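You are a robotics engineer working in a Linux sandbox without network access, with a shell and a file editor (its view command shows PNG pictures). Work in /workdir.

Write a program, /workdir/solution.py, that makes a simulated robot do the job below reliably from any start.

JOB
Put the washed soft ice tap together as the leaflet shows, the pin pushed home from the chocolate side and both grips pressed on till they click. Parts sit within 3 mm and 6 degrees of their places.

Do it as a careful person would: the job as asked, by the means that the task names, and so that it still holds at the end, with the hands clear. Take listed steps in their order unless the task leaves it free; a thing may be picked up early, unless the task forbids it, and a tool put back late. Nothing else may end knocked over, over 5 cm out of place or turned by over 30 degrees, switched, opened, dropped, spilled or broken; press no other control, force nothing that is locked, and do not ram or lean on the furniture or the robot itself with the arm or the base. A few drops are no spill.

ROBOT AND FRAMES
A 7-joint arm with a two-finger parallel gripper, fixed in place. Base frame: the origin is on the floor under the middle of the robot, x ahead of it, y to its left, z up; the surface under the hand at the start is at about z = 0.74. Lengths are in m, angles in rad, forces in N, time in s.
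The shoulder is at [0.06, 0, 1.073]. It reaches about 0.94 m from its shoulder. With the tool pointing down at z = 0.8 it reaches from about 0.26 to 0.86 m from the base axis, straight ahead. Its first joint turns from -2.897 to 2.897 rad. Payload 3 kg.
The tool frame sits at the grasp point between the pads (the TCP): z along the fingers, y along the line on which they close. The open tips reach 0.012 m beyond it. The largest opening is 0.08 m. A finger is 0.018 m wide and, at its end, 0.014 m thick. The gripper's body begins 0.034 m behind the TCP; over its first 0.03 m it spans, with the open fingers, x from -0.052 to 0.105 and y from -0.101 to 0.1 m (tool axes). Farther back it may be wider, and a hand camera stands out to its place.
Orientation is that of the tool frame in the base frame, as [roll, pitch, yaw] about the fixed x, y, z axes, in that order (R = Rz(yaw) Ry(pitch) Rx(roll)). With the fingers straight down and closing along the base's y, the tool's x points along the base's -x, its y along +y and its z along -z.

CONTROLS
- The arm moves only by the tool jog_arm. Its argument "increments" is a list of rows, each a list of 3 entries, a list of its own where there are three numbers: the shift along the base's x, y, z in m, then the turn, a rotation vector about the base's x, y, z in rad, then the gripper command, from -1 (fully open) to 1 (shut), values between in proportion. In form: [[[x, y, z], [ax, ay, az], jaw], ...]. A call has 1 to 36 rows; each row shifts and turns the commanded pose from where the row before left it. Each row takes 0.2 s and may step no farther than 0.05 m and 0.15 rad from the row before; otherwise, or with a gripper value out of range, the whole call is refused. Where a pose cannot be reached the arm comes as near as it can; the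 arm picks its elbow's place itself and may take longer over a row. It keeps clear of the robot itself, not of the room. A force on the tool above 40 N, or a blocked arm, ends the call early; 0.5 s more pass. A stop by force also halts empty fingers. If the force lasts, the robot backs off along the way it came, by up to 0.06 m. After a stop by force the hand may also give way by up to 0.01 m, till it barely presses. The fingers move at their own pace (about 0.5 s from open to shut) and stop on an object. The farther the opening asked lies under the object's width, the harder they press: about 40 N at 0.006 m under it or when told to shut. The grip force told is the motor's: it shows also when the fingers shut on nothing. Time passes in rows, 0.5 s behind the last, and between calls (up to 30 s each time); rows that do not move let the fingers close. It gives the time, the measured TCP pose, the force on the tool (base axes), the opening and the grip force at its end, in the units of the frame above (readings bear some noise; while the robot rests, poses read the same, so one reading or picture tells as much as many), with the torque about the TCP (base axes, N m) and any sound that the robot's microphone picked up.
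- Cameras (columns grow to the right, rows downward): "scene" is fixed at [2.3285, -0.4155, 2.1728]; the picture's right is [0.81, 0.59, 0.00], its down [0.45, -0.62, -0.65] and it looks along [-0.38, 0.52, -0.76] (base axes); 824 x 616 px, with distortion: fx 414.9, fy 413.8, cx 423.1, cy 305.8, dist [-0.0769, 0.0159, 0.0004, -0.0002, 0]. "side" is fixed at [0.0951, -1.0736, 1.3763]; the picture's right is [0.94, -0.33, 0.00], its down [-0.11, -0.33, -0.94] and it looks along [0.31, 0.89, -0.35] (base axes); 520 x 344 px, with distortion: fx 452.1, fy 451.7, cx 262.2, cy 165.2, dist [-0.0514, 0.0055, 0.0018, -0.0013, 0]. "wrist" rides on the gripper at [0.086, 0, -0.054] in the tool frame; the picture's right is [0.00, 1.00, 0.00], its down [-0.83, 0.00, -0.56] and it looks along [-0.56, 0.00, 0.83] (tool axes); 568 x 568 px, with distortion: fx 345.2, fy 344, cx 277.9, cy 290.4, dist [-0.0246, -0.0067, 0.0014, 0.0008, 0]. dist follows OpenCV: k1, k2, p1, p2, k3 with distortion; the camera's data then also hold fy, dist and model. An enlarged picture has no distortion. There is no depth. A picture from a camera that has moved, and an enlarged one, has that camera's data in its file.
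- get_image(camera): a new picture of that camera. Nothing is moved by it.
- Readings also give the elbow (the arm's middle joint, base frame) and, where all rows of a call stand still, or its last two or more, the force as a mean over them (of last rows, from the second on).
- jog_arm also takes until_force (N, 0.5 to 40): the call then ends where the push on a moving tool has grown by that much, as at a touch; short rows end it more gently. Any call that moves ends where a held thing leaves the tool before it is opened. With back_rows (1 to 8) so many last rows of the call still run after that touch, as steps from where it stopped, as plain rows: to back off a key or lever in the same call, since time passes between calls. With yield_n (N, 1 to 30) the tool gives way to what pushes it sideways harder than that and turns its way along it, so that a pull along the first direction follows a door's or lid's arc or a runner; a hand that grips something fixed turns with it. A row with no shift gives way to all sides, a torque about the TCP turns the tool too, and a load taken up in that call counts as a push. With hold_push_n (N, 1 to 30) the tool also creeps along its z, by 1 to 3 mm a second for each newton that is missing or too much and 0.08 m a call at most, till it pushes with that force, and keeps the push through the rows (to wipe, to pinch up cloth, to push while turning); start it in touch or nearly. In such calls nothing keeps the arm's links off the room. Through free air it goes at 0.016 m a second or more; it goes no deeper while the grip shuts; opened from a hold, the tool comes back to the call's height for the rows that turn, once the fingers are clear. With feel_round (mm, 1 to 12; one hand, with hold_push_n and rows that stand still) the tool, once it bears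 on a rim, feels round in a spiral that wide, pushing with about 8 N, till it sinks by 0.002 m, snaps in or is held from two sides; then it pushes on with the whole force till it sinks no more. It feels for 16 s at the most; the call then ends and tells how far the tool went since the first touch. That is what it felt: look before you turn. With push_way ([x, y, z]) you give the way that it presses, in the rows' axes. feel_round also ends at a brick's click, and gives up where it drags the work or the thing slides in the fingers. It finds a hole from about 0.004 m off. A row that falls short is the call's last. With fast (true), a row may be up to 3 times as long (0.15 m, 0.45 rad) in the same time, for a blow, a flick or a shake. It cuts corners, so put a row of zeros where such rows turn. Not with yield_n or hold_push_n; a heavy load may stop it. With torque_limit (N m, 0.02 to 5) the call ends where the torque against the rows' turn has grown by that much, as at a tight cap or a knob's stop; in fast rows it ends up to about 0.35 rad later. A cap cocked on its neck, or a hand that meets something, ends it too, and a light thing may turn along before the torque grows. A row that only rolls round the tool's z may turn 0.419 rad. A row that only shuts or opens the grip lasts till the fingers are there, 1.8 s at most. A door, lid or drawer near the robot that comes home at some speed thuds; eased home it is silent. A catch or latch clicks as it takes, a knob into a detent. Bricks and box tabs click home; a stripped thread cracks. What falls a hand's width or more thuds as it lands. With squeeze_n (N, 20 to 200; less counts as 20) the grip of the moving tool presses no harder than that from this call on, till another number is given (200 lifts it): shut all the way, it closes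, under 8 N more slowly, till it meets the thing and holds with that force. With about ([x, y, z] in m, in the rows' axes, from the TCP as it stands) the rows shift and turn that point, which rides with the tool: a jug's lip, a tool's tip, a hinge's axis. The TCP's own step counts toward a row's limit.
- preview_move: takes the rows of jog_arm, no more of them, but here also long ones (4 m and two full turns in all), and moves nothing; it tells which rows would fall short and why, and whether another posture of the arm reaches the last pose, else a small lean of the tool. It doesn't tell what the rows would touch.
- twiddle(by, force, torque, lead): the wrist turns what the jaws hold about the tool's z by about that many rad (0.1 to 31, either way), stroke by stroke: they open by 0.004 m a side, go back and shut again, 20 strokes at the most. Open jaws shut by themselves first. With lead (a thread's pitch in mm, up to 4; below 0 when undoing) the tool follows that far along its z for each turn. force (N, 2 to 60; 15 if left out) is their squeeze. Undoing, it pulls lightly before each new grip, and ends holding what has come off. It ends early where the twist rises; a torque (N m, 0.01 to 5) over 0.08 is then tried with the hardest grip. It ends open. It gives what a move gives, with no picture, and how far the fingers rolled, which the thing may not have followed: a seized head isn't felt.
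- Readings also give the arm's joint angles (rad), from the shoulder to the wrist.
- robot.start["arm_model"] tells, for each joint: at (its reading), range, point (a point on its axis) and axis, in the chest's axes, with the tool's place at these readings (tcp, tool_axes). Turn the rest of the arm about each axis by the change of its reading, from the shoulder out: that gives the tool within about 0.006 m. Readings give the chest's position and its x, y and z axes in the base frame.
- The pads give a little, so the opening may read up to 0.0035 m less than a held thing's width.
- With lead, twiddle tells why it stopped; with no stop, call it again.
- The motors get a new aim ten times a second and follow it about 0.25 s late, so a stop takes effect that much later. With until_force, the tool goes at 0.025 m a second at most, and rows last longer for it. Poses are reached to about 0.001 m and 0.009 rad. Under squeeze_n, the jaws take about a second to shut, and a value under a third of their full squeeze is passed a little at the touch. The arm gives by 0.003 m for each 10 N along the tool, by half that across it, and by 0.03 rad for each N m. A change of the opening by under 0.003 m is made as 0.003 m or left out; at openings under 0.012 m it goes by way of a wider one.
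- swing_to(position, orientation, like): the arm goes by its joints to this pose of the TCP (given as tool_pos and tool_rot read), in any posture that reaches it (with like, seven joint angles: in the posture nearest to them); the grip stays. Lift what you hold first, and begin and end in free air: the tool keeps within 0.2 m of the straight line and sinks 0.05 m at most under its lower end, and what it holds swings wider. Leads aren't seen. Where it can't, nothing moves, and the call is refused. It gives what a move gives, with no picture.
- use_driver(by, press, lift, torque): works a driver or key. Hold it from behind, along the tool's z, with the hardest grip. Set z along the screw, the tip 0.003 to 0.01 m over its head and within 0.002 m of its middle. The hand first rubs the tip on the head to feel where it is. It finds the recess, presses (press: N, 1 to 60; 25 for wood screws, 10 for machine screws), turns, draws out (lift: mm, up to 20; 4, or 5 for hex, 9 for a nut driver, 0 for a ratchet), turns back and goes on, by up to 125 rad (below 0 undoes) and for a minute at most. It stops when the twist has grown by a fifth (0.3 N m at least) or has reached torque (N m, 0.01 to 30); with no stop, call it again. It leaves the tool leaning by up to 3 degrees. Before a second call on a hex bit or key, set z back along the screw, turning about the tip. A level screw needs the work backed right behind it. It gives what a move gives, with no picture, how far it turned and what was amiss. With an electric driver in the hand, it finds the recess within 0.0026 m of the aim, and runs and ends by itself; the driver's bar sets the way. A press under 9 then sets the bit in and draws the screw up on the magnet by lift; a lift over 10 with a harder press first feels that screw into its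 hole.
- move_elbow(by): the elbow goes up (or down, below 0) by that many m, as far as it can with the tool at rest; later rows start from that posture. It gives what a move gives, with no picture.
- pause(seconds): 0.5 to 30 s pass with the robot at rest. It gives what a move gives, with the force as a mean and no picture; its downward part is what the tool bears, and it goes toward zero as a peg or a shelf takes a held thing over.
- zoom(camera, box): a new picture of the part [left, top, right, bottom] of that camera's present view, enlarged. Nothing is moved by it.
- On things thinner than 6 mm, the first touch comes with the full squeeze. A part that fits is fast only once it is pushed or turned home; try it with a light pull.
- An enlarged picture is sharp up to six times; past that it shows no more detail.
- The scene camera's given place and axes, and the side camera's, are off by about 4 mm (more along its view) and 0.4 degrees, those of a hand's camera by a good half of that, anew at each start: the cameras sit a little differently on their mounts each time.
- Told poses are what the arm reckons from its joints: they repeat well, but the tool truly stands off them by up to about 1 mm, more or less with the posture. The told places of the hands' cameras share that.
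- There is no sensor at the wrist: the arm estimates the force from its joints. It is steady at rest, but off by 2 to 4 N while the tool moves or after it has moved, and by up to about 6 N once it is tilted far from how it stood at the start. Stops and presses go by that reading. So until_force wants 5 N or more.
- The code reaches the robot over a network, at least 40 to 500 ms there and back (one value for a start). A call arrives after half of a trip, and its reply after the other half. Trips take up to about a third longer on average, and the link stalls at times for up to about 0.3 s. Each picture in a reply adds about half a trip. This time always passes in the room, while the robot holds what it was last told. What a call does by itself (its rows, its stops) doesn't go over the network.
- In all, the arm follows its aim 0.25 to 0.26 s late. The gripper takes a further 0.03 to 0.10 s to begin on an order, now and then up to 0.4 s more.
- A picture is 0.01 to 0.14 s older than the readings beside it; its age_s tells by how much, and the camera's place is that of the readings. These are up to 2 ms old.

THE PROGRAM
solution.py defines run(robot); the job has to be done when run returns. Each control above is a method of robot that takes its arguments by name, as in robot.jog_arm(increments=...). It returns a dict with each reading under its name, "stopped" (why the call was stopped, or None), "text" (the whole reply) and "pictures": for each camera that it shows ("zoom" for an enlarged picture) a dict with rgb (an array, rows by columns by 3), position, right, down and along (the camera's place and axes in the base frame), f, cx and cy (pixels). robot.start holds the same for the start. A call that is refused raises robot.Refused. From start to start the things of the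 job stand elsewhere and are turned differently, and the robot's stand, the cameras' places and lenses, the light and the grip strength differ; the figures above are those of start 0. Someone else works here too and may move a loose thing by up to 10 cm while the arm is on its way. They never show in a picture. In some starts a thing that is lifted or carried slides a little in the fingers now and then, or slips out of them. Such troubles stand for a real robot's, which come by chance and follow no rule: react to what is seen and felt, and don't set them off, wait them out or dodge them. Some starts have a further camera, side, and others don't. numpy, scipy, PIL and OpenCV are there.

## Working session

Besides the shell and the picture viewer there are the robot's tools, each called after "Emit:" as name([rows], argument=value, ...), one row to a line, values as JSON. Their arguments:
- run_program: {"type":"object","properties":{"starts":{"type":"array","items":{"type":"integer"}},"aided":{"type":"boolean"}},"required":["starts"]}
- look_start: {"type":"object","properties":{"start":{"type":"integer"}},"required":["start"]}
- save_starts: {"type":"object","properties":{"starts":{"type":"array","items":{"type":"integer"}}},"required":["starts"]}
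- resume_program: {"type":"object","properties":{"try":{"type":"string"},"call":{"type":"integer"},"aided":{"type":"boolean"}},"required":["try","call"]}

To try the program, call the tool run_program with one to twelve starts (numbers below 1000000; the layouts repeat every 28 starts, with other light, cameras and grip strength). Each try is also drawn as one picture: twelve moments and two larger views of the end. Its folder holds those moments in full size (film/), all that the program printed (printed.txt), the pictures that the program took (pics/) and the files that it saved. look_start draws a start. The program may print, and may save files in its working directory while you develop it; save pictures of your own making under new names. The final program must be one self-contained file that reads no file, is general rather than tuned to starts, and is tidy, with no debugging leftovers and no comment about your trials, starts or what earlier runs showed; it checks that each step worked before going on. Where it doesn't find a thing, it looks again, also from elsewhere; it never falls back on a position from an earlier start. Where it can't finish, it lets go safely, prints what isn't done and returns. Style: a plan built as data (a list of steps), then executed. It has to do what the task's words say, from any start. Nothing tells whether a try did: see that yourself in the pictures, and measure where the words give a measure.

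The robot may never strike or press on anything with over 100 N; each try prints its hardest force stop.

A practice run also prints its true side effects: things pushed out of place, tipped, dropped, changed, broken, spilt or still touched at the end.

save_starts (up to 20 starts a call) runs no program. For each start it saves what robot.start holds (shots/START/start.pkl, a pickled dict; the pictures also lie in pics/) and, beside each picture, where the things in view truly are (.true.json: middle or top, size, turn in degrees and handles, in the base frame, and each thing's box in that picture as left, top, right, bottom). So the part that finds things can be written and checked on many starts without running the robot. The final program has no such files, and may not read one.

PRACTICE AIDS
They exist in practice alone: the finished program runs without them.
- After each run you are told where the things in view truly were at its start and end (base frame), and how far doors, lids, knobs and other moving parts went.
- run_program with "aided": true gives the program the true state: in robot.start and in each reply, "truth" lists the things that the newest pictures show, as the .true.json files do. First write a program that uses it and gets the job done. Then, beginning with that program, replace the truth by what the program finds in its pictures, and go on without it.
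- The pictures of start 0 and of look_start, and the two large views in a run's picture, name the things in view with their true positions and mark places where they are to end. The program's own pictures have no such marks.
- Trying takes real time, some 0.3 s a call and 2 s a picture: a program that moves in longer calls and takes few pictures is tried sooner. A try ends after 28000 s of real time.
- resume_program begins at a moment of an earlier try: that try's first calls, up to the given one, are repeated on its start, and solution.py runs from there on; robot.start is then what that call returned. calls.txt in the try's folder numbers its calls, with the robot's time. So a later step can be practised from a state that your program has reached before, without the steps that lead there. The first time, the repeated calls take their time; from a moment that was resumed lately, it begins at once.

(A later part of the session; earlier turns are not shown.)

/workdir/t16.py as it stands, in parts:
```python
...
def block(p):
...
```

```bash
cd /workdir && python - <<'E'
import numpy as np
# start: block(x,y,turn), valves, vanilla(x,y,turn), chocolate, pin, grips
D={
264:((.464,.672,-175),[(.493,.663),(.437,.658)],(.492,.68,-176),(.435,.676,-176),(.454,.693,-175),[(.491,.696),(.434,.692)]),
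265:((.558,.268,179),[(.586,.256),(.53,.256)],(.585,.273,179),(.53,.275,179),(.551,.29,178),[(.53,.291),(.586,.289)]),
266:((.648,.287,-50),[(.674,.273),(.639,.317)],(.625,.304,-50),(.66,.262,-50),(.635,.267,-50),[(.648,.251),(.613,.294)]),
267:((.519,.614,129),[(.492,.628),(.526,.584)],(.54,.595,128),(.506,.639,129),(.531,.633,128),[(.518,.65),(.553,.605)]),
268:((.666,.319,-33),[(.696,.313),(.649,.344)],(.639,.329,-33),(.685,.298,-33),(.66,.296,-32),[(.63,.315),(.677,.285)]),
269:((.389,.584,-167),[(.418,.578),(.364,.566)],(.414,.596,-168),(.361,.583,-167),(.376,.604,-167),[(.411,.611),(.357,.599)]),
270:((.409,.688,137),[(.38,.698),(.421,.66)],(.433,.673,137),(.392,.711,137),(.418,.709,137),[(.403,.722),(.444,.684)]),
271:((.65,.214,-166),[(.681,.209),(.626,.195)],(.676,.226,-165),(.622,.213,-166),(.638,.233,-166),[(.618,.228),(.672,.241)]),
272:((.394,.542,-120),[(.419,.56),(.39,.512)],(.404,.569,-120),(.375,.52,-120),(.371,.546,-121),[(.361,.528),(.39,.577)]),
273:((.623,.087,-16),[(.6,.107),(.654,.091)],(.594,.089,-17),(.649,.074,-16),(.624,.064,-16),[(.59,.074),(.644,.059)]),
274:((.695,.227,-63),[(.693,.258),(.718,.208)],(.677,.25,-63),(.703,.2,-63),(.679,.211,-63),[(.663,.242),(.689,.193)]),
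275:((.415,.597,154),[(.435,.574),(.384,.599)],(.442,.59,153),(.392,.614,154),(.418,.62,154),[(.399,.628),(.45,.604)]),
276:((.249,.58,-171),[(.224,.563),(.278,.572)],(.275,.589,-171),(.22,.58,-170),(.237,.6,-171),[(.273,.605),(.218,.596)]),
277:((.321,.614,-159),[(.298,.592),(.351,.612)],(.344,.628,-159),(.293,.609,-159),(.306,.631,-159),[(.338,.643),(.287,.624)]),
278:((.658,.144,58),[(.663,.174),(.633,.127)],(.648,.118,57),(.677,.165,58),(.68,.139,58),[(.691,.156),(.661,.109)]),
279:((.619,.324,-68),[(.62,.354),(.64,.303)],(.603,.348,-68),(.624,.296,-68),(.602,.309,-68),[(.609,.29),(.588,.342)]),
}
rows=[];turn=0
for s,(b,v,va,ch,p,g) in D.items():
    a=np.radians(b[2]);R=np.array([[np.cos(a),np.sin(a)],[-np.sin(a),np.cos(a)]])
    f=lambda q:1000*R@(np.array(q[:2])-b[:2])
    rows.append([*sorted(map(f,v),key=lambda q:q[0]),f(va),f(ch),f(p),*sorted(map(f,g),key=lambda q:q[0])])
    turn=max(turn,*[abs((q[2]-b[2]+180)%360-180) for q in (va,ch,p)])
r=np.array(rows);m=np.median(r,0)
for n,mm,d in zip("valveV valveC vanilla choc pin gripV gripC".split(),m,np.linalg.norm(r-m,axis=2).max(0)):print(n,mm.round(1),'max dev mm',d.round(1))
print('max turn',turn)
E
cmp solution.py /tmp/solution_v045.py && cmp solution.py runs/047_start279/solution.py && echo unchanged
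```

```text
valveV [-27.9  12.3] max dev mm 1.1
valveC [28.  11.9] max dev mm 1.4
vanilla [-27.9  -5.5] max dev mm 1.6
choc [27.9 -5.4] max dev mm 1.9
pin [  7.5 -21.7] max dev mm 1.3
gripV [-28.1 -21.4] max dev mm 1.8
gripC [ 27.9 -21.6] max dev mm 1.6
max turn 1
unchanged
```

View /workdir/runs/047_start278/film.png

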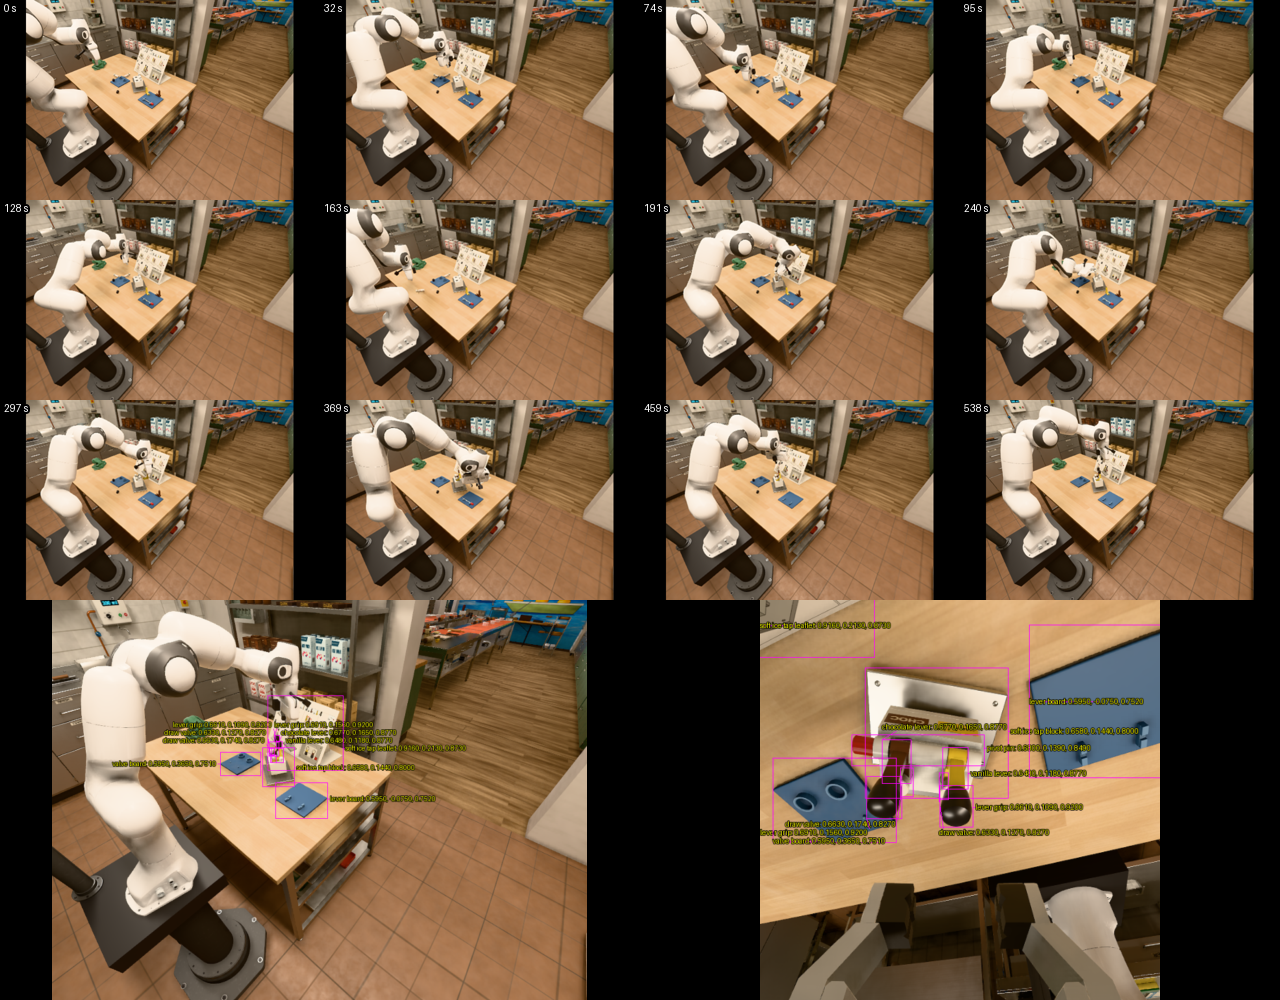

